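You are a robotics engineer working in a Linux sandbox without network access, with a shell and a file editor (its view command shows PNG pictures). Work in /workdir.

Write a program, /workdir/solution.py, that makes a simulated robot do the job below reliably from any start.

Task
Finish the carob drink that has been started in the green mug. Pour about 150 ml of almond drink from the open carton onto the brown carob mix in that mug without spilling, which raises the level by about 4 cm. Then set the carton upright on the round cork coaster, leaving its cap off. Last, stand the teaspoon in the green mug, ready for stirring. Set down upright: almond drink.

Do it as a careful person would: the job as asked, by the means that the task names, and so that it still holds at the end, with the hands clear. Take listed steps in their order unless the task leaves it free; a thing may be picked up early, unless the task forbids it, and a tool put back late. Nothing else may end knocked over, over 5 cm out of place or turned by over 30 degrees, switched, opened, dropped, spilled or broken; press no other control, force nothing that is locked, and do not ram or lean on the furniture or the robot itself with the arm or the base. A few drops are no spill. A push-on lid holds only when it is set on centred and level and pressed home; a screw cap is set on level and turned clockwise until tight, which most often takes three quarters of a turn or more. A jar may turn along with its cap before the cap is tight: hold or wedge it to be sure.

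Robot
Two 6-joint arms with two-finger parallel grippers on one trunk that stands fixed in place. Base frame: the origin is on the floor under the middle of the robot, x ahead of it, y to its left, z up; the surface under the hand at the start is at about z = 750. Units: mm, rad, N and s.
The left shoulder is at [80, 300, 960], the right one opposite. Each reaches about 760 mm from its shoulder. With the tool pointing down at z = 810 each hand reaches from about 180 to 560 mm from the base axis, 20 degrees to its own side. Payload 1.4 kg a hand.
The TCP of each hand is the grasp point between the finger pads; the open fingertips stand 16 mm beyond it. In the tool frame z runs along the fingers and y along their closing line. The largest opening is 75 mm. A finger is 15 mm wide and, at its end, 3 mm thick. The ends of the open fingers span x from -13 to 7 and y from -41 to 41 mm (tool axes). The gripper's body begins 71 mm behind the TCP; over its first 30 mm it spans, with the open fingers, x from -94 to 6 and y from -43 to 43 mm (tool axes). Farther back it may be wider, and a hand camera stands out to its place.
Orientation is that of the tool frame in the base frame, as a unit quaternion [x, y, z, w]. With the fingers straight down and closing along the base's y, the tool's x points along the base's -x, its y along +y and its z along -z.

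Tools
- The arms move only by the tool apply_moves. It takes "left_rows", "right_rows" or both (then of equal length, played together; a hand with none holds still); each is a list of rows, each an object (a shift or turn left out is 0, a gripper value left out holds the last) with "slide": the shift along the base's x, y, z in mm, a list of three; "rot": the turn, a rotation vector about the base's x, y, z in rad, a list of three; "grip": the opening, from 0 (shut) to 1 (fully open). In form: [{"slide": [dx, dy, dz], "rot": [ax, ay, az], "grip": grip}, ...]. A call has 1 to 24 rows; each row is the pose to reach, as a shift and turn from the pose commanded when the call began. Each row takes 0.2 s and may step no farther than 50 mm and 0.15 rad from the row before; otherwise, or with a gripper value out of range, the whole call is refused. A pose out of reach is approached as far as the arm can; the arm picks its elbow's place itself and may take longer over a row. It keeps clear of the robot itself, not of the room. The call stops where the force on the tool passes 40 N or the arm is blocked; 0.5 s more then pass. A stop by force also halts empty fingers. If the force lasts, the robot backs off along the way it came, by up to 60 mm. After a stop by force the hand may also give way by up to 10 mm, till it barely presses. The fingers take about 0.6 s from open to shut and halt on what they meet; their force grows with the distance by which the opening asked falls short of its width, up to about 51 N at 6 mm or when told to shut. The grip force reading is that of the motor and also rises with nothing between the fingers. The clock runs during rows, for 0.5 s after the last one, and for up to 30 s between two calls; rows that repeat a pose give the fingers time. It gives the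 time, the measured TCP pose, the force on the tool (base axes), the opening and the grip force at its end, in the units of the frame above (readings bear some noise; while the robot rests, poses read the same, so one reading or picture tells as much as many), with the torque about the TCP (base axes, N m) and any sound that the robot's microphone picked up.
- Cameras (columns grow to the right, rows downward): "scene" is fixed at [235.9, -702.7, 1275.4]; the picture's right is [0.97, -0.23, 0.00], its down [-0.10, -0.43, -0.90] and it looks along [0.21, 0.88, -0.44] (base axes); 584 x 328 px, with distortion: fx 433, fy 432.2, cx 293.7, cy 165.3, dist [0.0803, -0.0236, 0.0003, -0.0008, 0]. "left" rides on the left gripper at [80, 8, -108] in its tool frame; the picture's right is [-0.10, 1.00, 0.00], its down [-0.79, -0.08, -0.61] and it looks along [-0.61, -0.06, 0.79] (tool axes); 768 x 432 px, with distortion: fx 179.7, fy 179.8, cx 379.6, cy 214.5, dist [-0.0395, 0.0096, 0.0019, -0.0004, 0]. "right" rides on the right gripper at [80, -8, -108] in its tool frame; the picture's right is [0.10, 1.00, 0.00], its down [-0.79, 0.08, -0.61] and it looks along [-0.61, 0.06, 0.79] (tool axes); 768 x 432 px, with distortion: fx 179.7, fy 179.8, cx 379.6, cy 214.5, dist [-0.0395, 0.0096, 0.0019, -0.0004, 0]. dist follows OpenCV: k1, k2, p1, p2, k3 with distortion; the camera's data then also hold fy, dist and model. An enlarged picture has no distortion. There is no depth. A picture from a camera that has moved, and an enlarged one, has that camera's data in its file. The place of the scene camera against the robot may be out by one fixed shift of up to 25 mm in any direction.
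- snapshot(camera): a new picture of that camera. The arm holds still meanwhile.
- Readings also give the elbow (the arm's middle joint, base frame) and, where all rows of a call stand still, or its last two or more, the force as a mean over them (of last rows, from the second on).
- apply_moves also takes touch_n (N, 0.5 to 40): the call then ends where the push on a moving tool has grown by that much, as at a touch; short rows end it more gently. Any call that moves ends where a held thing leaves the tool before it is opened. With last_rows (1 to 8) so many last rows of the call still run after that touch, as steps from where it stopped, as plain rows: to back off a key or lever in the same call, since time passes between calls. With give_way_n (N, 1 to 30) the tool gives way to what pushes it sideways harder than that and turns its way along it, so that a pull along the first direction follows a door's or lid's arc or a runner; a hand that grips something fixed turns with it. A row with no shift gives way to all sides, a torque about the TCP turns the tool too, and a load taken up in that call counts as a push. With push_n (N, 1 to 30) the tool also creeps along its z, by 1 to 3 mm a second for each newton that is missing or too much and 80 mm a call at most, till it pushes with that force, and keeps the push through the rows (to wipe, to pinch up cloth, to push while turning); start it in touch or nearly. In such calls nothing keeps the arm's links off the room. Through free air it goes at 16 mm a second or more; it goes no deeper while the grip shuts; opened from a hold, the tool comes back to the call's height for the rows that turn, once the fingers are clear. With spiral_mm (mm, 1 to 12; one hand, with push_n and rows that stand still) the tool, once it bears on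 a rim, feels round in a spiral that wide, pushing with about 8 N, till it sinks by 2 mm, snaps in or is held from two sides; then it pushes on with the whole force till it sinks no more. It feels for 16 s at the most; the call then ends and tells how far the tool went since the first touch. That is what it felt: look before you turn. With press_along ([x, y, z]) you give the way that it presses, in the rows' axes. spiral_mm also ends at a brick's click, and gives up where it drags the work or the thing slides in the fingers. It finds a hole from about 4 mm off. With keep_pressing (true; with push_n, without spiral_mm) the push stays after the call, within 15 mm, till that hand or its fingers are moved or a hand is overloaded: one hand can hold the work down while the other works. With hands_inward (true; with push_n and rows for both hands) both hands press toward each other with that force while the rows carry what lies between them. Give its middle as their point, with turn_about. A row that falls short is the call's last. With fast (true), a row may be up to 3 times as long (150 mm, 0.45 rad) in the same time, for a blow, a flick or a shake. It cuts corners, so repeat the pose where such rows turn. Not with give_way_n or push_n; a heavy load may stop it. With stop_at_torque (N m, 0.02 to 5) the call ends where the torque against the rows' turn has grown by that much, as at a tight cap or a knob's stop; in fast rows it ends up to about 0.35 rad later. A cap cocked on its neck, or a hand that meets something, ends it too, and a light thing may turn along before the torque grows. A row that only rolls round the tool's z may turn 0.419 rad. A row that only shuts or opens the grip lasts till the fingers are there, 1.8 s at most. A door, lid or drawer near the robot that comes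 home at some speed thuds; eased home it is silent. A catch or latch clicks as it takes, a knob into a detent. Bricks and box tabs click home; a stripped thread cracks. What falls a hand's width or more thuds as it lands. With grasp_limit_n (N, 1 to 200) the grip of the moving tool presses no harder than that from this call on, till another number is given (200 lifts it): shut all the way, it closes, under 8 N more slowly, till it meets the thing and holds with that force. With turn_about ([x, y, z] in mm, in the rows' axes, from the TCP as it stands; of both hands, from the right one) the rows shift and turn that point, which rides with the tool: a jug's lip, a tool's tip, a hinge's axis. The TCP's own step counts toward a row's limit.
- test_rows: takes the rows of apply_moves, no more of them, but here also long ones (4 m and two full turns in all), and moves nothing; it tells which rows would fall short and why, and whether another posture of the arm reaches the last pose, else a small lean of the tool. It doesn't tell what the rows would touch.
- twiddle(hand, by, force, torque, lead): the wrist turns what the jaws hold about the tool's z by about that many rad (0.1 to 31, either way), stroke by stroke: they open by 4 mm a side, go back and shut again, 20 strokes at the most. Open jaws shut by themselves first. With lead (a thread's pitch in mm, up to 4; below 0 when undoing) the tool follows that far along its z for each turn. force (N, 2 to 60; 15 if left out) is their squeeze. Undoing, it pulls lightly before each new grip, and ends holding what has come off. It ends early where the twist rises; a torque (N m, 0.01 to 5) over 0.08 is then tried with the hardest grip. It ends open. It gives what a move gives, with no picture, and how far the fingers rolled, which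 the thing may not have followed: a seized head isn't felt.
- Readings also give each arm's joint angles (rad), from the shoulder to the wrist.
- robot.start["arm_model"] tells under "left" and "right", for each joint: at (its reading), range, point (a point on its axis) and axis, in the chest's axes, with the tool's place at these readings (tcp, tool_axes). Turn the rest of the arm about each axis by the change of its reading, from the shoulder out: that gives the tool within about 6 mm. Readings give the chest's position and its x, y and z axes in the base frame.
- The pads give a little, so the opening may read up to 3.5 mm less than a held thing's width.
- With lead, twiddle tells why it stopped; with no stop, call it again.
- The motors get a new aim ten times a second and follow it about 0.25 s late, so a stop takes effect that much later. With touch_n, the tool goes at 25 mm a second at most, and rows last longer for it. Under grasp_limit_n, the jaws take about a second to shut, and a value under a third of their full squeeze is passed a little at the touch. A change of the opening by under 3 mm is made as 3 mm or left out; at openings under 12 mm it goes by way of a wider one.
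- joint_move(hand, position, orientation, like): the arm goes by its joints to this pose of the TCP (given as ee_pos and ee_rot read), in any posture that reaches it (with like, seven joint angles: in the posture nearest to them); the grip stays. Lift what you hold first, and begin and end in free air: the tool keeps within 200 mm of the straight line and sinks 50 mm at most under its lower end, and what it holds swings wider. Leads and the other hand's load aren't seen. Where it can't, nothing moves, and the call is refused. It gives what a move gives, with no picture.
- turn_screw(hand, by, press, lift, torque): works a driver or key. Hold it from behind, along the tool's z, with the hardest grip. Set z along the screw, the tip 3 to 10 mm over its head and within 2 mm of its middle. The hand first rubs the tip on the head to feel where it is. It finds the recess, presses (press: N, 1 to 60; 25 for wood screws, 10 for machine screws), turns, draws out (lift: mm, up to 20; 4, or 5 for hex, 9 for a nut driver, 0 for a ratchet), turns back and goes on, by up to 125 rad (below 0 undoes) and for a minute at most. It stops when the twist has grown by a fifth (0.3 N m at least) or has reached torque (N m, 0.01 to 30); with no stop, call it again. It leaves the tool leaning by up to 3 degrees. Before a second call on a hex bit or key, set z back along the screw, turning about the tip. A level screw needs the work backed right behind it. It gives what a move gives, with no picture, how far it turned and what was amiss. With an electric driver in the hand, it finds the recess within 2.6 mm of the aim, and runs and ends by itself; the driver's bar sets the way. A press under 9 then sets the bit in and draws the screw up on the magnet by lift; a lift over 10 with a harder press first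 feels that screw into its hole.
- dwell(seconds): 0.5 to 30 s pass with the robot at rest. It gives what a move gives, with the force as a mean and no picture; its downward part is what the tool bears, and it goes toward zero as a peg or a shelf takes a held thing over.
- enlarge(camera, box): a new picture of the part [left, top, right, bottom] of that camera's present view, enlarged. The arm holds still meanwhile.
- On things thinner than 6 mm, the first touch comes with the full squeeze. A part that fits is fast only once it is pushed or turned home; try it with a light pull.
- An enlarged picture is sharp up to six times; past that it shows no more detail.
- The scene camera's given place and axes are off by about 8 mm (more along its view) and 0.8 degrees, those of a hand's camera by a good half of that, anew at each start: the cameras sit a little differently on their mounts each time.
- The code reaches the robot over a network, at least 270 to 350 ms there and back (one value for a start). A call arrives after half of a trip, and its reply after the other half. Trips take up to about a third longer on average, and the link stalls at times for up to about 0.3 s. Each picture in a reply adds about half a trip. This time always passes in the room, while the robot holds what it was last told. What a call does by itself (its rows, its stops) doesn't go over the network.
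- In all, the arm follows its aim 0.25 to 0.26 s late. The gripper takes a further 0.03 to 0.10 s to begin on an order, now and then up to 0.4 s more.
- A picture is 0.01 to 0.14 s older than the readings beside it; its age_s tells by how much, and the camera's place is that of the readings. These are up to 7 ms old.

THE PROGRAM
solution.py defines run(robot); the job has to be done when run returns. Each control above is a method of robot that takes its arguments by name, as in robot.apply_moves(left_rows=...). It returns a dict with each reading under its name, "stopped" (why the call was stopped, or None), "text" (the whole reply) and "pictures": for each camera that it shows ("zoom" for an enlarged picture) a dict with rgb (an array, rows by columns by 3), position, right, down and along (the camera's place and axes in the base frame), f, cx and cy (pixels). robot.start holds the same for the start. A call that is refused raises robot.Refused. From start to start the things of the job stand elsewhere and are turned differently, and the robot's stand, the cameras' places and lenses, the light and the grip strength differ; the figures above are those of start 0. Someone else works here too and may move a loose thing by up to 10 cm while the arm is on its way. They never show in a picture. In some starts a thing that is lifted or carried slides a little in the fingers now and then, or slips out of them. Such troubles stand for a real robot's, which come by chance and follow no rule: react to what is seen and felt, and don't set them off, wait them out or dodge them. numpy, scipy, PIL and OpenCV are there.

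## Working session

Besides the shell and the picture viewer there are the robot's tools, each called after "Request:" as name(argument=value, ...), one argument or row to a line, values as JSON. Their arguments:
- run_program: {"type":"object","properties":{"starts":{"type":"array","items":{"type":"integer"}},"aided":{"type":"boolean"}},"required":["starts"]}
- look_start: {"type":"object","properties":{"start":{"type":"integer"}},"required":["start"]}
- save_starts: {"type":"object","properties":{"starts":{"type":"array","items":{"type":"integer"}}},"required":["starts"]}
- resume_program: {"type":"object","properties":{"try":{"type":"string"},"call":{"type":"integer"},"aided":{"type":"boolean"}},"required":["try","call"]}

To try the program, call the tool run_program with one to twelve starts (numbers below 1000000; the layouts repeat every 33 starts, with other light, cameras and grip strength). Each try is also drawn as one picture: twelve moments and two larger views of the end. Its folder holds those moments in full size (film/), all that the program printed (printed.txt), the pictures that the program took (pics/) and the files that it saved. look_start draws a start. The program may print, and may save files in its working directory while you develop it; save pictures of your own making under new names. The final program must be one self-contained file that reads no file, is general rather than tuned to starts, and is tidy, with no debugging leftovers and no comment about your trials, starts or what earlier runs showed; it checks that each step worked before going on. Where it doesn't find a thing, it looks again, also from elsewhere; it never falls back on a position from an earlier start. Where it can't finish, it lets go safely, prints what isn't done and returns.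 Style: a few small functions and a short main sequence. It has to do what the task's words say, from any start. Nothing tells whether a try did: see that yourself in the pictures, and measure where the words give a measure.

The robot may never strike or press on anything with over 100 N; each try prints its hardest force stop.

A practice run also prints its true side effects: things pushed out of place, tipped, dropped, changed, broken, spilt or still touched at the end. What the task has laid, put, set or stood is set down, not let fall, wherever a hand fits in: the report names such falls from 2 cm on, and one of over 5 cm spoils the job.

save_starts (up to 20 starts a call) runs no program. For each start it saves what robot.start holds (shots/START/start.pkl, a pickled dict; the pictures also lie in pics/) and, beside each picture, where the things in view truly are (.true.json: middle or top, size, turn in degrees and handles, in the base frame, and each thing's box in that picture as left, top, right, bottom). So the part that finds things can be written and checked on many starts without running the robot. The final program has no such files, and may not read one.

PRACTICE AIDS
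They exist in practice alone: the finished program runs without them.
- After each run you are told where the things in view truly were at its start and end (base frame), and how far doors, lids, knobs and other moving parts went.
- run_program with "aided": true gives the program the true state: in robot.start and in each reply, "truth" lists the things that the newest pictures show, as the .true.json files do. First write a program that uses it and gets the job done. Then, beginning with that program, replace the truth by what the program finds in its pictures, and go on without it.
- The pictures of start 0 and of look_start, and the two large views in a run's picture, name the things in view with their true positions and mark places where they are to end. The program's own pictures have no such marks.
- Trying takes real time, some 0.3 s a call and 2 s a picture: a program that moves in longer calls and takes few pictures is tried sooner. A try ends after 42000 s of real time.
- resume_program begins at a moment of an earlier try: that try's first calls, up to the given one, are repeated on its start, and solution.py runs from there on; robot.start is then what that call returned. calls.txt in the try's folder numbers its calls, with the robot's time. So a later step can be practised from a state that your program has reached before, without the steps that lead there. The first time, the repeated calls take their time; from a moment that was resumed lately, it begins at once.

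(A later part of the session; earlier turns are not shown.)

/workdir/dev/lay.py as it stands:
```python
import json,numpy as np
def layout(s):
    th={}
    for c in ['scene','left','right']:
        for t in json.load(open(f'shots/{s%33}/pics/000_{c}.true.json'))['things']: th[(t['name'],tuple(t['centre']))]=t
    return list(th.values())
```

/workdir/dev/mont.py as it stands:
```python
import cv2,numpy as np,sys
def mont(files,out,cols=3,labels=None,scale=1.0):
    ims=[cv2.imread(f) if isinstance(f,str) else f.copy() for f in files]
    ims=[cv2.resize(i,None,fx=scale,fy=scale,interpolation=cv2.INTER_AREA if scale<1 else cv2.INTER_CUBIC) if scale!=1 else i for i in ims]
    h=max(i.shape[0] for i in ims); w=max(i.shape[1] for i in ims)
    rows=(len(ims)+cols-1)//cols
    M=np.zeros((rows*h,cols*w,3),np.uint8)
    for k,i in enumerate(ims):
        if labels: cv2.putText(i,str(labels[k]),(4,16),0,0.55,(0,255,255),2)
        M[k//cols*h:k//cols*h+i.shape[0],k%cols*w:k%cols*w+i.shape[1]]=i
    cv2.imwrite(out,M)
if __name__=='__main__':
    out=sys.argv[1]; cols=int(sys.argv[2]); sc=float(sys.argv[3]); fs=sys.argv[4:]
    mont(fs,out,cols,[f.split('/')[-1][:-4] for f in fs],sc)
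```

```bash
cd /workdir; python3 dev/ov.py runs/006_start33 "[0,2,3,4,5,7]"; python3 - <<'E'
import pickle
log=pickle.load(open('runs/006_start33/log.pkl','rb'))
for i,e in enumerate(log): print(i,e['cam'],e['tag'],e['pic']['rgb'].shape,round(e['pic']['f']),[k for k in e['pic']])
print(log[0]['truth'])
E
```

```text
0 left survey (435, 768, 3) 341 ['position', 'right', 'down', 'along', 'f', 'cx', 'cy', 'age_s', 'rgb']
1 left fingers (435, 768, 3) 756 ['position', 'right', 'down', 'along', 'f', 'cx', 'cy', 'age_s', 'rgb']
2 left survey (435, 768, 3) 242 ['position', 'right', 'down', 'along', 'f', 'cx', 'cy', 'age_s', 'rgb']
3 left survey (435, 768, 3) 226 ['position', 'right', 'down', 'along', 'f', 'cx', 'cy', 'age_s', 'rgb']
4 left survey (435, 768, 3) 201 ['position', 'right', 'down', 'along', 'f', 'cx', 'cy', 'age_s', 'rgb']
5 right survey (435, 768, 3) 364 ['position', 'right', 'down', 'along', 'f', 'cx', 'cy', 'age_s', 'rgb']
6 right fingers (435, 768, 3) 756 ['position', 'right', 'down', 'along', 'f', 'cx', 'cy', 'age_s', 'rgb']
7 right survey (435, 768, 3) 283 ['position', 'right', 'down', 'along', 'f', 'cx', 'cy', 'age_s', 'rgb']
8 right survey (435, 768, 3) 348 ['position', 'right', 'down', 'along', 'f', 'cx', 'cy', 'age_s', 'rgb']
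9 right survey (435, 768, 3) 312 ['position', 'right', 'down', 'along', 'f', 'cx', 'cy', 'age_s', 'rgb']
10 right spoons (435, 768, 3) 375 ['position', 'right', 'down', 'along', 'f', 'cx', 'cy', 'age_s', 'rgb']
11 right spoon (435, 768, 3) 364 ['position', 'right', 'down', 'along', 'f', 'cx', 'cy', 'age_s', 'rgb']
[{'name': 'almond drink carton', 'centre': [355.0, 241.0, 851.0], 'size': [90.0, 61.0, 203.0], 'yaw': -66.0, 'tilt': 0, 'foot_top_z': [750.0, 953.0]}, {'name': 'mug', 'centre': [391.0, 78.0, 797.0], 'size': [116.0, 78.0, 95.0], 'yaw': 162.0, 'tilt': 0, 'foot_top_z': [750.0, 845.0], 'handles': [[340.0, 95.0, 805.0]]}, {'name': 'coaster', 'centre': [590.0, 176.0, 753.0], 'size': [100.0, 100.0, 6.0], 'yaw': 122.0, 'tilt': 0, 'foot_top_z': [750.0, 756.0]}, {'name': 'teaspoon', 'centre': [382.0, -81.0, 757.0], 'size': [140.0, 29.0, 14.0], 'yaw': -23.0, 'tilt': 0, 'foot_top_z': [750.0, 764.0], 'handles': [[364.0, -74.0, 757.0]]}, {'name': 'lid', 'centre': [400.0, 420.0, 755.0], 'size': [27.0, 27.0, 11.0], 'yaw': -90.0, 'tilt': 0, 'foot_top_z': [750.0, 761.0]}]
```

View /workdir/dev/m.png

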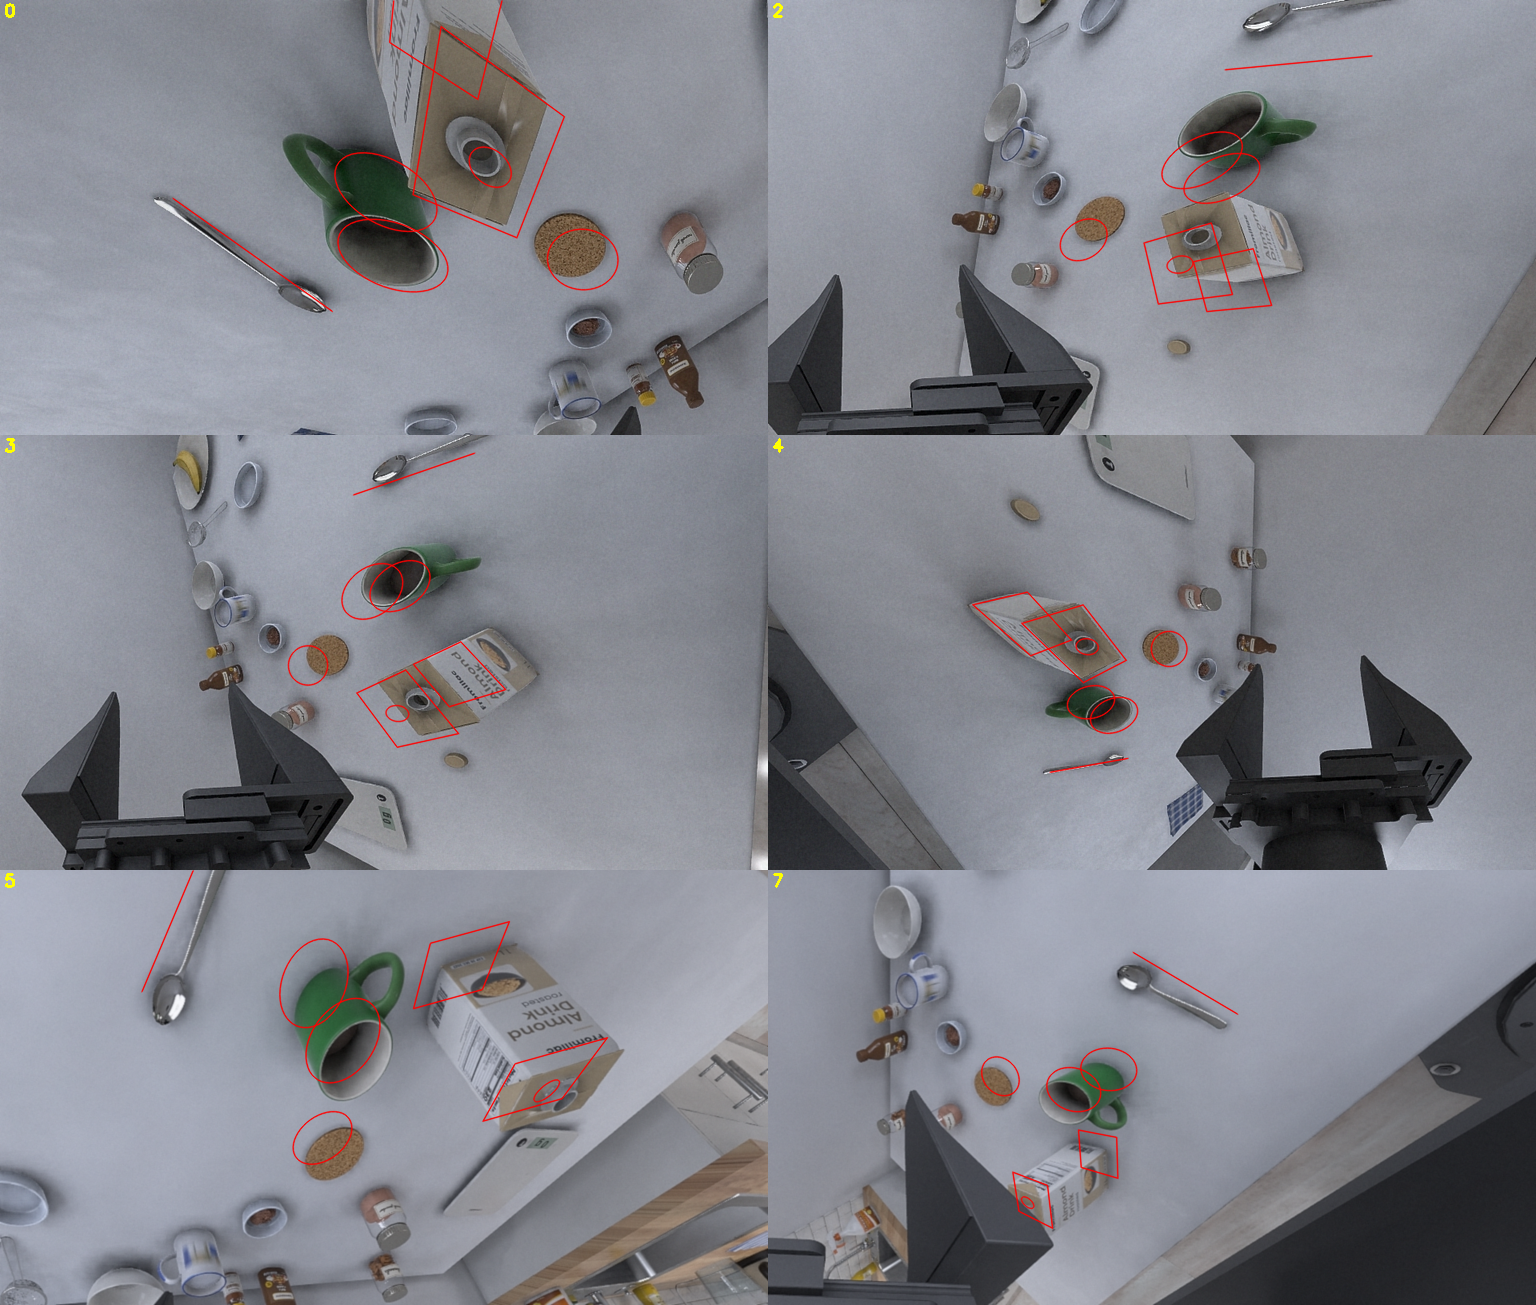

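```bash
cd /workdir; python3 - <<'E'
import sys; sys.path.insert(0,'dev')
from mont import mont
mont([f'shots/{s}/pics/000_scene.png' for s in range(33)],'dev/m.png',6,list(range(33)),0.48)
E
python3 dev/errfit.py b runs/005_start3 runs/005_start8 runs/005_start14 runs/005_start21
```

```text
_start3 l 13 b     own 0.57 med 0.83 cost 658 dq [  0.3   0.1   0.3  -0.2   0.5 -12.7] cam [30.9  0.5 -2.6] [-0.2 -9.3 12.8] [ 0.2 -0.2  0.4]
_start3 r 14 b     own 0.60 med 0.75 cost 757 dq [ 1.1  0.1  0.5  3.   3.6 -7.5] cam [  8.4  -1.5 -11.7] [-0.7 -4.2  5.7] [4.2 1.2 0.8]
_start8 l 8 b     own 0.38 med 0.55 cost 339 dq [-0.4  1.1  0.3  4.2  0.4  6.9] cam [-15.1  -0.6  -2. ] [-1.3  2.9 -2.4] [5.1 0.5 1.1]
_start8 r 12 b     own 0.44 med 0.79 cost 505 dq [-1.3 -0.6  1.6  1.3 -4.6 10.2] cam [-16.9   0.6   3.9] [ 0.2  5.1 -6.2] [ 2.  -2.8  1. ]
start14 l 13 b     own 0.48 med 0.78 cost 634 dq [-0.2  0.3  0.3 -1.3 -0.9 -3. ] cam [ 3.  -1.3 -4.6] [-0.3 -0.4  0.4] [-1.4  0.2  1. ]
start14 r 13 b     own 0.55 med 0.69 cost 545 dq [ 0.2 -0.5  0.9 -3.2  0.1 -7.4] cam [17.8 -0.6 -4.4] [ 0.3 -6.   8. ] [-2.6 -1.5  0.7]
start21 l 11 b     own 0.38 med 0.67 cost 550 dq [ 0.4 -0.7  1.3 -1.9  0.3  3. ] cam [-7.7  4.1 18.2] [-0.6  1.8 -1.9] [-1.8 -0.9  1.5]
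start21 r 13 b     own 0.50 med 0.67 cost 516 dq [ 0.2 -0.2  0.3  0.2 -0.9 28.1] cam [-57.5  13.1  12.5] [ -0.3  18.  -22.9] [ 1.2 -0.6  0. ]
```

View /workdir/dev/m.png

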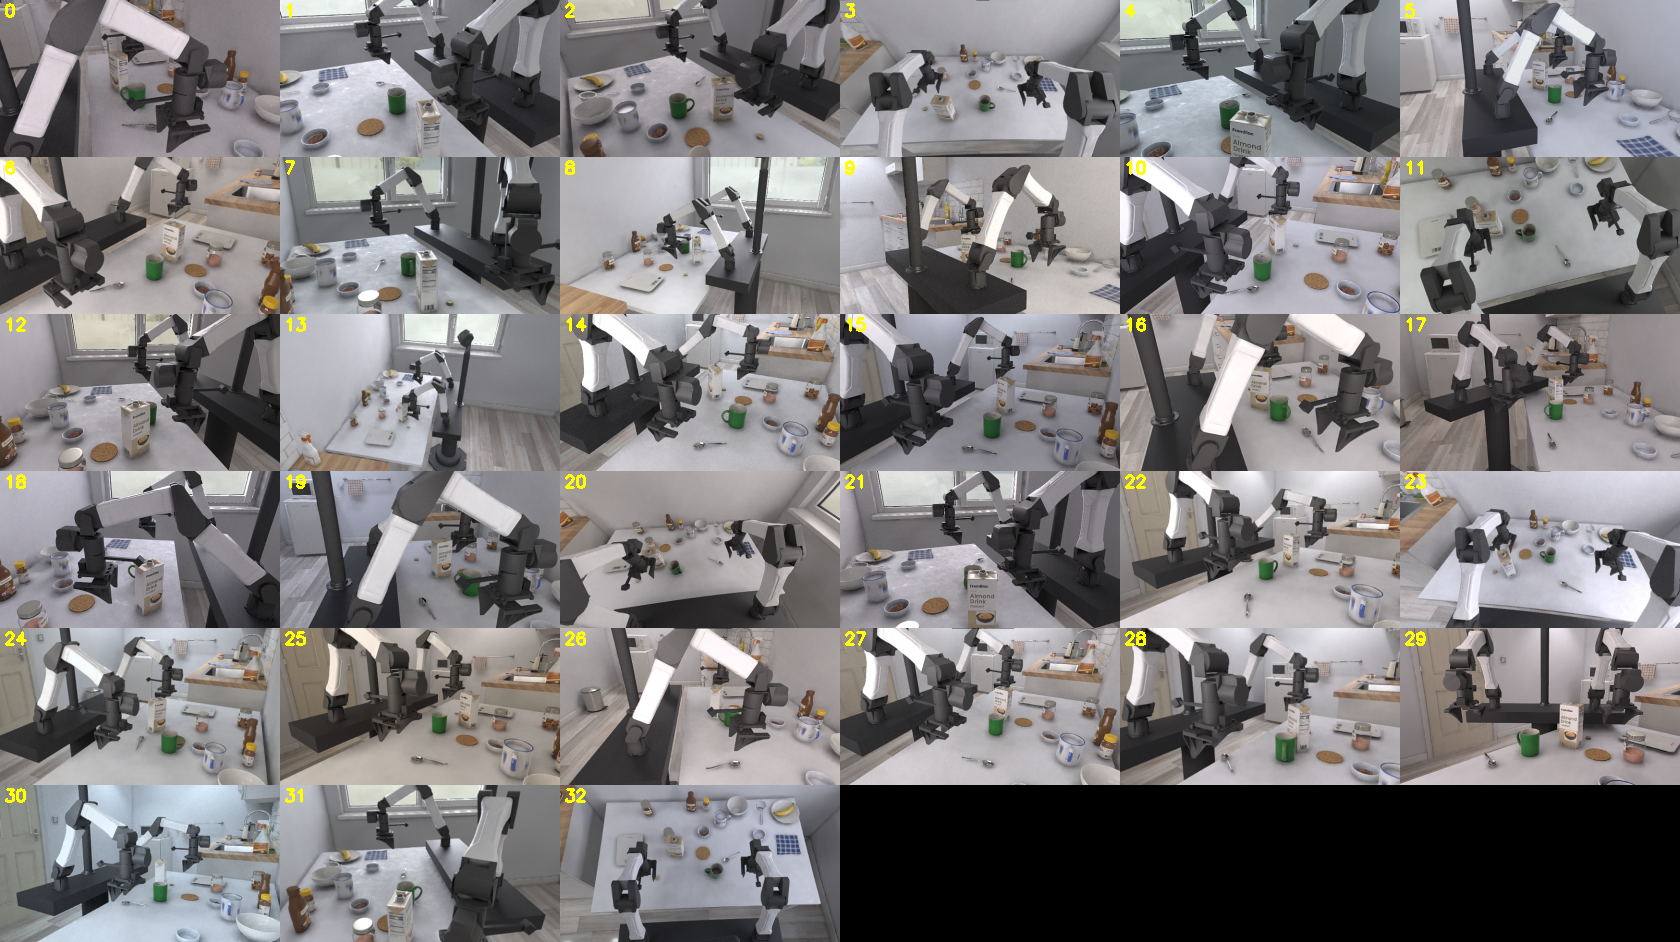

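```bash
mkdir -p /workdir/src; cd /workdir; cat > src/a_base.py <<'E'
"""Pours almond drink into the green mug, sets the carton on the coaster and stands the teaspoon in the mug.

Poses are 4x4 matrices in the base frame, lengths are in mm and angles in rad.
"""
import itertools

import cv2
import numpy as np
from scipy.ndimage import map_coordinates
from scipy.optimize import least_squares
from scipy.spatial.transform import Rotation

DEG = np.pi / 180
UP = np.array([0.0, 0.0, 1.0])

# Sizes of the things
TABLE = 750.0
MUG_TOP, MUG_OUTER, MUG_INNER = TABLE + 95, 39.0, 34.5
COASTER_TOP, COASTER_RADIUS = TABLE + 6, 50.0
CARTON = np.array([90.0, 61.0, 191.0])
SPOUT_TOP, SPOUT_RADIUS = 203.0, 11.0

# The arms
SIDE = {"left": 1, "right": -1}
UPPER_ARM, FOREARM, ELBOW_OFFSET, WRIST_LINK = 264.0, 252.2, 0.2402, 74.0
WRIST_TO_TCP = np.array([44.0, 0.0, 166.3])
JOINT_MIN = np.array([-2.5, -1.536, 0.035, -1.536, -1.536, -2.059])
JOINT_MAX = np.array([2.5, 2.059, 3.054, 1.536, 1.536, 2.059])
FINGERTIPS = np.array([[7.0, -39.5, 16.0], [7.0, 39.5, 16.0]])
OPENING = 75.0
# Spread of what the readings leave out: joint offsets, shift of the arm, shift and turn of the camera on its mount
ERROR_SPREAD = np.r_[np.array([0.9, 0.9, 0.9, 3, 3, 3]) * DEG, [2.5] * 3, [3.0] * 3, [0.35 * DEG] * 3]


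class Trouble(Exception):
    """A step cannot be finished."""


# ---------------------------------------------------------------- geometry

def turn(axis, angle):
    """Rotation matrix about x, y or z."""
    i = "xyz".index(axis)
    j, k = (i + 1) % 3, (i + 2) % 3
    R = np.eye(3)
    R[j, j] = R[k, k] = np.cos(angle)
    R[k, j] = np.sin(angle)
    R[j, k] = -R[k, j]
    return R


def pose(position=(0, 0, 0), rotation=np.eye(3)):
    T = np.eye(4)
    T[:3, :3], T[:3, 3] = rotation, position
    return T


def place(T, points):
    """Points given in the frame T, in the frame that T is given in."""
    return np.asarray(points, float) @ T[:3, :3].T + T[:3, 3]


def standing(x, y, yaw=0.0, z=TABLE):
    return pose([x, y, z], turn("z", yaw))


def pointing(heading, pitch, roll=0.0):
    """Tool orientation with the fingers along a heading and pitched down; at roll 0 the camera is underneath."""
    return turn("z", heading) @ turn("y", np.pi / 2 + pitch) @ turn("z", roll)


def rotvec(R):
    return Rotation.from_matrix(R).as_rotvec()


def matrix(vector):
    return Rotation.from_rotvec(vector).as_matrix()


def unit(vectors):
    return vectors / np.linalg.norm(vectors, axis=-1, keepdims=True)


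def ring(angles):
    return np.stack([np.cos(angles), np.sin(angles), np.zeros_like(angles)], axis=-1)


def wrap(angle, period=2 * np.pi):
    return (angle + period / 2) % period - period / 2


def between(A, B, step=40.0, angle=0.12):
    """Poses on the straight way from A to B, without A."""
    shift, spin = B[:3, 3] - A[:3, 3], rotvec(B[:3, :3] @ A[:3, :3].T)
    n = int(max(np.linalg.norm(shift) / step, np.linalg.norm(spin) / angle)) + 1
    return [pose(A[:3, 3] + shift * i / n, matrix(spin * i / n) @ A[:3, :3]) for i in range(1, n + 1)]


def forward(side, q):
    """TCP pose at the joint angles q."""
    yaw = turn("z", q[0])
    links = [20, 0, 0] + UPPER_ARM * turn("y", q[1])[:, 2] + FOREARM * turn("y", q[1] + q[2] - ELBOW_OFFSET)[:, 2]
    wrist = yaw @ turn("y", q[1] + q[2] + q[3])
    R = wrist @ turn("x", q[4]) @ turn("z", q[5])
    return pose([60, 300 * side, 960] + yaw @ links + WRIST_LINK * wrist[:, 2] + R @ WRIST_TO_TCP, R)


def inverse(side, T):
    """Joint angles for a TCP pose, or None if it is too far away."""
    x, y, z = T[:3, 3] - T[:3, :3] @ WRIST_TO_TCP - [60, 300 * side, 960]
    yaw = np.arctan2(y, x)
    M = turn("z", -yaw) @ T[:3, :3]
    pitch = np.arctan2(M[0, 2], M[2, 2]) % (2 * np.pi)
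    out, up = np.hypot(x, y) - 20 - WRIST_LINK * np.sin(pitch), z - WRIST_LINK * np.cos(pitch)
    cosine = (out ** 2 + up ** 2 - UPPER_ARM ** 2 - FOREARM ** 2) / (2 * UPPER_ARM * FOREARM)
    if abs(cosine) > 1:
        return None
    bend = np.arccos(cosine)
    shoulder = np.arctan2(out, up) - np.arctan2(FOREARM * np.sin(bend), UPPER_ARM + FOREARM * cosine)
    elbow = bend + ELBOW_OFFSET
    swing, roll = -np.arcsin(np.clip(M[1, 2], -1, 1)), np.arctan2(M[1, 0], M[1, 1])
    return np.array([yaw, shoulder, elbow, pitch - shoulder - elbow, swing, roll])


E
cat > src/b_arm.py <<'E'
# ---------------------------------------------------------------- arms

class Arm:
    """One arm with its camera. It takes and gives true poses: the readings corrected by the errors in `error`."""

    def __init__(self, robot, name):
        self.robot, self.name, self.side = robot, name, SIDE[name]
        self.readings = dict(robot.start)
        self.error = np.zeros(len(ERROR_SPREAD))
        self.home = self.joints()
        self.mount = np.linalg.inv(self.read_pose()) @ picture_pose(robot.start["pictures"][name])
        self.lens = robot.start["pictures"][name]
        self.white = None
        self.tips = None

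    def read(self, key):
        return np.array(self.readings[f"{self.name}_{key}"], float)

    def read_pose(self):
        return pose(self.read("ee_pos"), Rotation.from_quat(self.read("ee_rot")).as_matrix())

    def joints(self):
        j, mirror = self.read("joint angles"), -self.side
        return np.array([mirror * j[0], j[1], j[3], j[4], mirror * (j[5] - np.pi / 2), mirror * j[6]])

    def shift(self, error):
        """Shift of the whole arm; the joint offsets are taken to leave the TCP in place at the home posture."""
        return error[6:9] + forward(self.side, self.home)[:3, 3] - forward(self.side, self.home + error[:6])[:3, 3]

    def pose(self, q=None, error=None):
        error = self.error if error is None else error
        return pose(self.shift(error)) @ forward(self.side, (self.joints() if q is None else q) + error[:6])

    def true_mount(self, error=None):
        error = self.error if error is None else error
        return self.mount @ pose(error[9:12], matrix(error[12:15]))

    def solve(self, T):
        """The joint readings at which the tool truly is at T, or None."""
        q = inverse(self.side, pose(-self.shift(self.error)) @ T)
        return None if q is None else q - self.error[:6]

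    def margin(self, T):
        """How far the joints stay from their limits at T; below zero where T is out of reach."""
        q = self.solve(T)
        return -1.0 if q is None else min(*(q - JOINT_MIN), *(JOINT_MAX - q), q[2] - ELBOW_OFFSET - 0.1)

    def send(self, rows, **options):
        reply = self.robot.apply_moves(**{f"{self.name}_rows": rows}, **options)
        self.readings.update(reply)
        return reply["stopped"]

    def play(self, postures, origin=None, **options):
        """Runs through joint postures, a row for each; returns why it was stopped, or None."""
        origin = self.read_pose() if origin is None else origin
        for first in range(0, len(postures), 24):
            aims = [forward(self.side, q) for q in postures[first:first + 24]]
            rows = [{"slide": (T[:3, 3] - origin[:3, 3]).tolist(), "rot": rotvec(T[:3, :3] @ origin[:3, :3].T).tolist()}
                    for T in aims]
            stopped, origin = self.send(rows, **options), aims[-1]
            if stopped:
                return stopped
        return None

    def move(self, *path, step=35.0, angle=0.11, **options):
        """Moves in straight lines through the poses of a path; returns why it was stopped, or None."""
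        path = (self.pose(),) + path
        postures = [self.solve(T) for A, B in zip(path, path[1:]) for T in between(A, B, step, angle)]
        if any(q is None for q in postures):
            raise Trouble(f"a pose is out of the {self.name} arm's reach")
        return self.play(postures, **options)

    def swing(self, q, pace=1.0):
        """Moves by the joints to a posture."""
        way = np.linspace(self.joints(), q, 21)
        poses = [forward(self.side, p) for p in way]
        rows = max(len(between(A, B, 2.0 * pace, 0.006 * pace)) for A, B in zip(poses, poses[1:]))
        return self.play(np.linspace(way[0], q, rows + 1)[1:])

    def grip(self, width, **options):
        """Opens or shuts the fingers; returns the opening reached."""
        self.send([{"grip": float(np.clip(width / OPENING, 0, 1))}], **options)
        return float(self.read("grip_width"))

    def look(self, points=None, box=None):
        """An enlarged picture of the part of the camera's view that holds these points."""
        size = np.array(self.lens["rgb"].shape[1::-1])
        if box is None:
            pixels = project(self.pose() @ self.true_mount(), self.lens, points)
            low, high = np.clip(pixels.min(0) - 10, 0, size - 40), np.clip(pixels.max(0) + 10, 40, size)
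            box = [*low, *high]
        reply = self.robot.enlarge(camera=self.name, box=[int(edge) for edge in box])
        return View(self, reply["pictures"]["zoom"])


E
cat > src/c_see.py <<'E'
# ---------------------------------------------------------------- seeing

def picture_pose(picture):
    axes = np.c_[picture["right"], picture["down"], picture["along"]]
    return pose(picture["position"], Rotation.from_matrix(axes).as_matrix())


def project(camera, lens, points):
    """Pixels of points as a pinhole camera sees them; those behind it land far outside the picture."""
    local = (np.asarray(points, float) - camera[:3, 3]) @ camera[:3, :3]
    return local[..., :2] / np.maximum(local[..., 2:], 1.0) * lens["f"] + [lens["cx"], lens["cy"]]


def ramp(values, low, high):
    return np.clip((values - low) / (high - low), 0, 1).astype(np.float32)


class View:
    """A picture of a hand camera, split into the colour channels by which the things are told apart."""

    def __init__(self, arm, picture):
        self.arm, self.lens, self.q = arm, picture, arm.joints()
        logs = np.log(cv2.GaussianBlur(picture["rgb"].astype(np.float32), (0, 0), 0.7) + 6)
        light = logs.mean(2)
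        if arm.white is None:
            grey = (light > np.percentile(light, 45)) & (np.ptp(logs, axis=2) < 0.4)
            arm.white = np.median((logs - light[..., None])[grey], axis=0)
        red, green, blue = np.moveaxis(logs - arm.white, 2, 0)
        warm, greenness = red - blue, green - np.maximum(red, blue)
        yellowish = ramp(green - blue - 0.8 * (red - green), -0.1, 0.02) * ramp(greenness, 0.1, 0.03)
        self.channels = {"light": light, "warm": warm, "green": ramp(greenness, 0, 0.3),
                         "cork": ramp(warm, 0.1, 0.6) * yellowish, "beige": ramp(warm, 0.03, 0.3) * yellowish}

    def camera(self, error=None):
        return self.arm.pose(self.q, error) @ self.arm.true_mount(error)

    def pixels(self, points):
        return project(self.camera(), self.lens, points)

    def sample(self, channel, pixels):
        """Values of a channel at pixels, NaN outside the picture."""
        return map_coordinates(self.channels[channel], [pixels[..., 1], pixels[..., 0]], order=1, cval=np.nan)

    def from_above(self, channel, z, centre, reach, cell):
        """A channel laid out on the level plane at height z, round a centre; also the steps of that grid."""
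        steps = np.arange(-(reach // cell), reach // cell + 1) * cell
        x, y = np.meshgrid(centre[0] + steps, centre[1] + steps, indexing="ij")
        return self.sample(channel, self.pixels(np.dstack([x, y, np.full(x.shape, z)]))), steps


def mug_shape(u, v):
    """The opening from above, with the green wall showing on the +u side. Gives masks: colour, no colour."""
    r = np.hypot(u, v)
    return (r > 40) & (r < 52) & (u > 22), (r < 33) | ((r > 44) & (r < 54) & (u < 0))


def coaster_shape(u, v):
    r = np.hypot(u, v)
    return r < 46, (r > 55) & (r < 66)


def carton_shape(u, v):
    outside = np.maximum(abs(u) - CARTON[0] / 2, abs(v) - CARTON[1] / 2)
    return (outside < -2) & (np.hypot(u, v) > 20), ((outside > 3) & (outside < 13)) | (np.hypot(u, v) < 10)


def match(layout, steps, shape, angles, size=75):
    """Where a shape fits best into a layout from above: score, offset from the centre and angle."""
    cell = steps[1] - steps[0]
    span = np.arange(-(size // cell), size // cell + 1) * cell
    x, y = np.meshgrid(span, span, indexing="ij")
    layout, best = np.nan_to_num(layout).astype(np.float32), (-np.inf, None, None)
    for angle in angles:
        on, off = shape(x * np.cos(angle) + y * np.sin(angle), y * np.cos(angle) - x * np.sin(angle))
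        score = cv2.filter2D(layout, -1, (on / on.sum() - off / off.sum()).astype(np.float32),
                             borderType=cv2.BORDER_CONSTANT)
        peak = np.unravel_index(score.argmax(), score.shape)
        best = max(best, (score[peak], steps[list(peak)], angle), key=lambda found: found[0])
    return best


def mug_outline(eye):
    """Edges seen from `eye`, in the thing's own frame: points, their way along the edge and way into the colour."""
    out, towards = ring(np.arange(0, 360, 7.5) * DEG), unit(eye * [1, 1, 0])
    near, heights = out[out @ towards > 0.4], np.linspace(10, 85, 9)
    edges = [(near * 37.3 + 95 * UP, np.cross(UP, near), near), (near * 38.3 + 2 * UP, np.cross(UP, near), -near)]
    distance = np.hypot(eye[0], eye[1])
    for side in (-1, 1) if distance > 2 * MUG_OUTER else ():
        normal = turn("z", side * np.arccos(MUG_OUTER / distance)) @ towards
        edges.append((normal * MUG_OUTER + np.outer(heights, UP), UP, -normal))
    return edges


def coaster_outline(eye):
    out = ring(np.arange(0, 360, 9) * DEG)
    heights = np.where(out @ eye > COASTER_RADIUS, 0.5, COASTER_TOP - TABLE)
    return [(out * COASTER_RADIUS + np.outer(heights, UP), np.cross(UP, out), -out)]


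def carton_outline(eye):
    edges, spread = [], np.linspace(-0.85, 0.85, 12)
    for normal in ring(np.arange(4) * np.pi / 2):
        along = np.cross(UP, normal)
        edge = normal * CARTON / 2 + np.outer(spread, along * CARTON / 2)
        facing, narrow = (eye - edge[0]) @ normal > 0, abs(normal[0]) > 0.5
        if not (facing and narrow):
            edges.append((edge + CARTON[2] * UP, along, -normal))
        if (eye - edge[0]) @ normal > 40 and not narrow:
            edges.append((edge + UP, along, UP))
    return edges


# For each thing: colour channel, height of its top, shape from above, angles to try and outline
THINGS = {
    "mug": ("green", MUG_TOP, mug_shape, np.arange(0, 360, 20) * DEG, mug_outline),
    "coaster": ("cork", COASTER_TOP, coaster_shape, [0.0], coaster_outline),
    "carton": ("beige", TABLE + CARTON[2], carton_shape, np.arange(0, 180, 7.5) * DEG, carton_outline),
}


def trace(view, name, spot, reach):
    """Finds the edges of a thing that stands near spot (x, y, yaw): rows of own point, pixel and edge normal."""
    channel, outline, T = THINGS[name][0], THINGS[name][4], standing(*spot)
    edges = outline(place(np.linalg.inv(T), view.camera()[:3, 3]))
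    points, along, inward = (np.vstack([np.broadcast_to(edge[i], edge[0].shape) for edge in edges]) for i in range(3))
    pixels = view.pixels(place(T, points))
    normals = unit(view.pixels(place(T, points + along)) - pixels)[:, ::-1] * [-1, 1]
    normals *= np.sign(np.sum((view.pixels(place(T, points + inward)) - pixels) * normals, axis=1))[:, None]
    grain = max(view.lens["f"] / 300, 1.0)
    offsets = np.arange(-reach - 1.5, reach + 1.6, 0.25) * grain
    profiles = view.sample(channel, pixels[:, None] + normals[:, None] * offsets[:, None])
    rises = np.nan_to_num(profiles[:, 12:] - profiles[:, :-12])
    peaks, index = rises.argmax(1), np.arange(rises.shape[1])
    good = ~np.isnan(profiles).any(1) & (rises.max(1) > 0.35) & (peaks > 1) & (peaks < index[-2])
    weights = np.clip(rises - 0.6 * rises.max(1, keepdims=True), 0, None) * (abs(index - peaks[:, None]) < 8) + 1e-9
    found = pixels + normals * (weights @ offsets[6:-6] / weights.sum(1))[:, None]
    return np.c_[points, found, normals][good], len(points)


def misfit(camera, lens, edges, spot):
    """How far the traced edges lie from those of a thing at spot, in units of the tracing noise."""
    gaps = project(camera, lens, place(standing(*spot), edges[:, :3])) - edges[:, 3:5]
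    return np.sum(gaps * edges[:, 5:7], axis=1) / max(lens["f"] / 300, 1.0)


def spot_thing(view, name, centre=(500, 100), reach=450):
    """Looks for a thing in one view; gives its spot (x, y, yaw) and traced edges, or None."""
    channel, top, shape, angles, _ = THINGS[name]
    score, offset, angle = match(*view.from_above(channel, top, centre, reach, 3), shape, angles)
    if score < 0.4:
        return None
    spot = np.r_[centre + offset, angle if name == "carton" else 0.0]
    for width in (8, 5, 4):
        edges, tried = trace(view, name, spot, width)
        if len(edges) < 0.4 * tried:
            return None
        camera, start = view.camera(), spot
        spot = least_squares(lambda s: np.r_[misfit(camera, view.lens, edges, s), (s - start) * [0.05, 0.05, 3]],
                             start, loss="soft_l1", x_scale=[1, 1, 0.02]).x
    return spot, edges


E
cat > dev/load.py <<'E'
import glob,pickle,sys,types,numpy as np
sys.path.insert(0,'/workdir/dev')
def source(extra=''): return ''.join(open(f).read() for f in sorted(glob.glob('/workdir/src/[a-y]_*.py')))+extra
S=types.ModuleType('S'); exec(compile(source(),'solution','exec'),S.__dict__)
from lay import layout
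def truth_spots(truth):
    d={t['name']:t for t in truth}; o={}
    if 'mug' in d:
        t=d['mug']; a=np.radians(t['yaw']); o['mug']=np.array([t['centre'][0]-18.5*np.cos(a),t['centre'][1]-18.5*np.sin(a),0])
    if 'coaster' in d: o['coaster']=np.array(d['coaster']['centre'][:2]+[0.])
    if 'almond drink carton' in d: t=d['almond drink carton']; o['carton']=np.array(t['centre'][:2]+[np.radians(t['yaw'])])
    if 'teaspoon' in d: t=d['teaspoon']; o['spoon']=np.array(t['centre'][:2]+[np.radians(t['yaw'])])
    return o
def old_views(run):
    s=int(run.split('start')[1]); log=pickle.load(open(run+'/log.pkl','rb'))
    st=pickle.load(open(f'/workdir/shots/{s%33}/start.pkl','rb')); rb=types.SimpleNamespace(start=st)
    arms={h:S.Arm(rb,h) for h in S.SIDE}; V=[]; tr={}
    for e in log:
        a=arms[e['cam']]; a.readings.update(e['r']); v=S.View(a,e['pic']); v.tag=e['tag']; V.append(v)
        for t in e['truth'] or []: tr[t['name']]=t
    return arms,V,truth_spots(tr.values())
E
cat > dev/t.py <<'E'
from load import *
import time
np.set_printoptions(precision=1,suppress=True,linewidth=200)
for run in sorted(glob.glob('runs/006_*')):
    arms,V,o=old_views(run); print(run,{h:np.round(a.white,2).tolist() for h,a in arms.items()})
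    for i,v in enumerate(V):
        if v.tag!='survey': continue
        t=time.time(); out=''
        for n in S.THINGS:
            c,top,shape,angles,_=S.THINGS[n]
            sc=S.match(*v.from_above(c,top,(500,100),450,3),shape,angles)[0]
            r=S.spot_thing(v,n)
            out+=f' {n} {sc:.2f} '+('None' if r is None else f'{(r[0]-o[n])[:2]} {np.degrees(S.wrap(r[0][2]-o[n][2],np.pi)):.0f} n={len(r[1])} m={np.median(abs(S.misfit(v.camera(),v.lens,r[1],r[0]))):.1f}')
        print(i,out,f'{time.time()-t:.1f}s')
E
python3 dev/t.py
```

```text
runs/006_start33 {'left': [-0.03999999910593033, -0.009999999776482582, 0.05000000074505806], 'right': [-0.03999999910593033, -0.019999999552965164, 0.05999999865889549]}
0  mug 0.72 [-5.4 -1.5] -39 n=32 m=1.0 coaster 0.94 [-24.1  -0.1] -24 n=34 m=0.4 carton 0.89 [-2.8  1.2] 1 n=23 m=0.4 0.9s
2  mug 0.69 [ -5.7 -42.9] -2 n=28 m=0.6 coaster 0.95 [-19.6 -45.7] -60 n=40 m=0.4 carton 0.88 [ -5.3 -35.1] -2 n=29 m=1.1 0.8s
3  mug 0.56 None coaster 0.89 [-48.6 -11.2] 29 n=33 m=0.3 carton 0.86 [-15.7 -12.6] 1 n=29 m=0.4 0.9s
4  mug 0.68 [-8.7  4.6] -67 n=44 m=1.0 coaster 0.92 [-19.3   3.3] -76 n=40 m=0.2 carton 0.87 [-1.  4.] 0 n=39 m=1.6 0.9s
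5  mug 0.94 [19.2 24.2] 3 n=48 m=0.7 coaster 0.88 [35.7 43.9] 0 n=40 m=0.9 carton 0.63 [ 8.8 46.1] 6 n=42 m=1.0 0.9s
7  mug 0.92 [ 2.7 30.9] 4 n=47 m=0.7 coaster 0.95 [13.5 43.3] 0 n=40 m=0.1 carton 0.62 [ 122.6 -180.1] -63 n=29 m=1.5 0.9s
8  mug 0.86 [24.3 15.9] -1 n=42 m=0.7 coaster 0.93 [44.3 29.3] 0 n=40 m=0.7 carton 0.80 [18.6 28.6] -2 n=27 m=0.8 0.9s
9  mug 0.87 [22.5 -3.9] 0 n=39 m=1.0 coaster 0.96 [35.3  5.7] -2 n=40 m=0.2 carton 0.85 [13.6 -4.9] 2 n=36 m=0.4 0.9s
runs/006_start34 {'left': [-0.019999999552965164, -0.029999999329447746, 0.05000000074505806], 'right': [-0.029999999329447746, -0.029999999329447746, 0.05000000074505806]}
0  mug 0.82 None coaster 0.94 [ 28.7 -11.1] 0 n=40 m=0.3 carton 0.90 [25.1 -5.1] -2 n=60 m=1.9 0.8s
2  mug 0.70 [10.4 39.7] 0 n=43 m=1.1 coaster 0.94 [19.1 37.6] 45 n=40 m=0.4 carton 0.91 [20.1 27.6] -3 n=42 m=0.5 0.8s
3  mug 0.72 [ 31.1 -11.2] -1 n=45 m=1.5 coaster 0.93 [ 47.9 -13.2] -0 n=40 m=0.5 carton 0.84 [36.1  7.5] -1 n=39 m=0.6 0.8s
4  mug 0.75 [ 16.3 -18.4] 19 n=50 m=0.6 coaster 0.94 [ 25.7 -21.3] 30 n=40 m=0.1 carton 0.93 [ 15.6 -10.9] -1 n=53 m=0.6 0.9s
5  mug 0.87 [15.4 33.6] 1 n=49 m=1.6 coaster 0.87 [21.  37.4] 0 n=32 m=0.4 carton 0.54 [ -19.6 -301.1] -69 n=24 m=1.0 0.9s
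7  mug 0.84 [ 6.9 52.1] 1 n=37 m=0.7 coaster 0.93 [11.3 64.7] 1 n=40 m=0.4 carton 0.57 [  16.5 -286.3] -23 n=25 m=1.2 0.8s
8  mug 0.87 [ 5.4 30.6] 0 n=46 m=1.0 coaster 0.94 [ 7.  33.5] 12 n=40 m=0.3 carton 0.76 [29.1 50.6] -3 n=42 m=0.2 0.9s
9  mug 0.79 [ 4.6 22.5] 1 n=42 m=0.9 coaster 0.95 [ 6.2 27.9] 10 n=40 m=0.2 carton 0.79 [15.7 45.2] -1 n=36 m=0.1 0.9s
runs/006_start35 {'left': [-0.05000000074505806, -0.0, 0.05000000074505806], 'right': [0.05000000074505806, -0.029999999329447746, -0.019999999552965164]}
0  mug 0.38 None coaster 0.97 [-8.9  3.4] -15 n=40 m=0.2 carton 0.75 [-8.2  1.8] 1 n=37 m=1.4 0.8s
2  mug 0.79 [-10.4   6.1] -19 n=42 m=0.3 coaster 0.96 [-10.1   4.5] 17 n=40 m=0.2 carton 0.85 [-5.4  1.4] 1 n=36 m=1.0 0.8s
3  mug 0.81 [-1.  -0.1] -17 n=51 m=0.4 coaster 0.60 [-2.5 -1.3] -30 n=24 m=0.2 carton 0.69 [ 1.8 -0. ] 3 n=35 m=0.5 0.8s
4  mug 0.77 [-9.1  7.8] -19 n=33 m=0.2 coaster 0.95 [-9.5  6. ] -54 n=40 m=0.1 carton 0.81 [-7.   5.4] 1 n=36 m=0.8 0.7s
5  mug 0.87 [-13.2  -2.1] 47 n=53 m=0.3 coaster 0.93 [-15.  -6.] -71 n=35 m=0.3 carton 0.78 [-4.5 -3. ] 0 n=46 m=0.8 0.7s
7  mug 0.89 [-12.7  -7.9] 49 n=49 m=0.2 coaster 0.94 [-16.  -13.2] 69 n=40 m=0.3 carton 0.83 [-6.9 -9.5] 0 n=53 m=0.7 0.8s
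8  mug 0.79 [-16.9  -6.1] 26 n=45 m=0.2 coaster 0.56 [-18.4 -12.5] -71 n=25 m=0.2 carton 0.74 [-10.1  -7.6] 2 n=41 m=1.3 0.7s
9  mug 0.84 [-13.1  -1.3] 47 n=47 m=0.4 coaster 0.94 [-13.9  -3.4] -58 n=40 m=0.3 carton 0.87 [-5.1 -1.5] 0 n=59 m=0.6 0.7s
runs/006_start36 {'left': [-0.05999999865889549, -0.019999999552965164, 0.07999999821186066], 'right': [-0.05000000074505806, -0.019999999552965164, 0.07999999821186066]}
0  mug 0.89 [ 19.7 -13. ] -53 n=47 m=0.7 coaster 0.94 [16.3 -2.5] -18 n=40 m=0.3 carton 0.92 [ 8.9 -7.1] 3 n=41 m=0.6 0.7s
2  mug 0.84 [  2.7 -28.4] -16 n=40 m=0.7 coaster 0.92 [ -2.4 -21.5] 60 n=40 m=0.4 carton 0.90 [  0.1 -18.4] 3 n=41 m=1.2 0.7s
3  mug 0.82 [  2.9 -21.9] -16 n=42 m=0.7 coaster 0.91 [ -5.  -15.5] -69 n=40 m=0.3 carton 0.90 [ -2.8 -16.6] 3 n=38 m=1.3 0.8s
4  mug 0.83 [ 19.2 -21.4] -26 n=47 m=0.8 coaster 0.89 [ 20.  -16.8] -71 n=40 m=0.1 carton 0.90 [ 10.6 -12.3] 2 n=41 m=0.4 0.7s
5  mug 0.78 [ 1.4 35.2] 2 n=43 m=1.4 coaster 0.87 [18.6 54.9] 0 n=40 m=1.1 carton 0.51 [  89.6 -234.8] -44 n=22 m=1.1 0.7s
7  mug 0.75 [-14.   36.4] 5 n=45 m=0.9 coaster 0.94 [-9.8 53.9] 3 n=40 m=0.4 carton 0.61 [ 113.9 -235.3] -28 n=27 m=1.4 0.7s
8  mug 0.82 [ 5.2 42.5] 0 n=48 m=1.4 coaster 0.92 [20.9 61.9] -0 n=40 m=0.7 carton 0.74 [ 4. 71.] 1 n=37 m=1.0 0.7s
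9  mug 0.64 None coaster 0.92 [20.9 42.8] 0 n=40 m=0.8 carton 0.75 [-7.7 47.5] 2 n=36 m=0.6 0.7s
```

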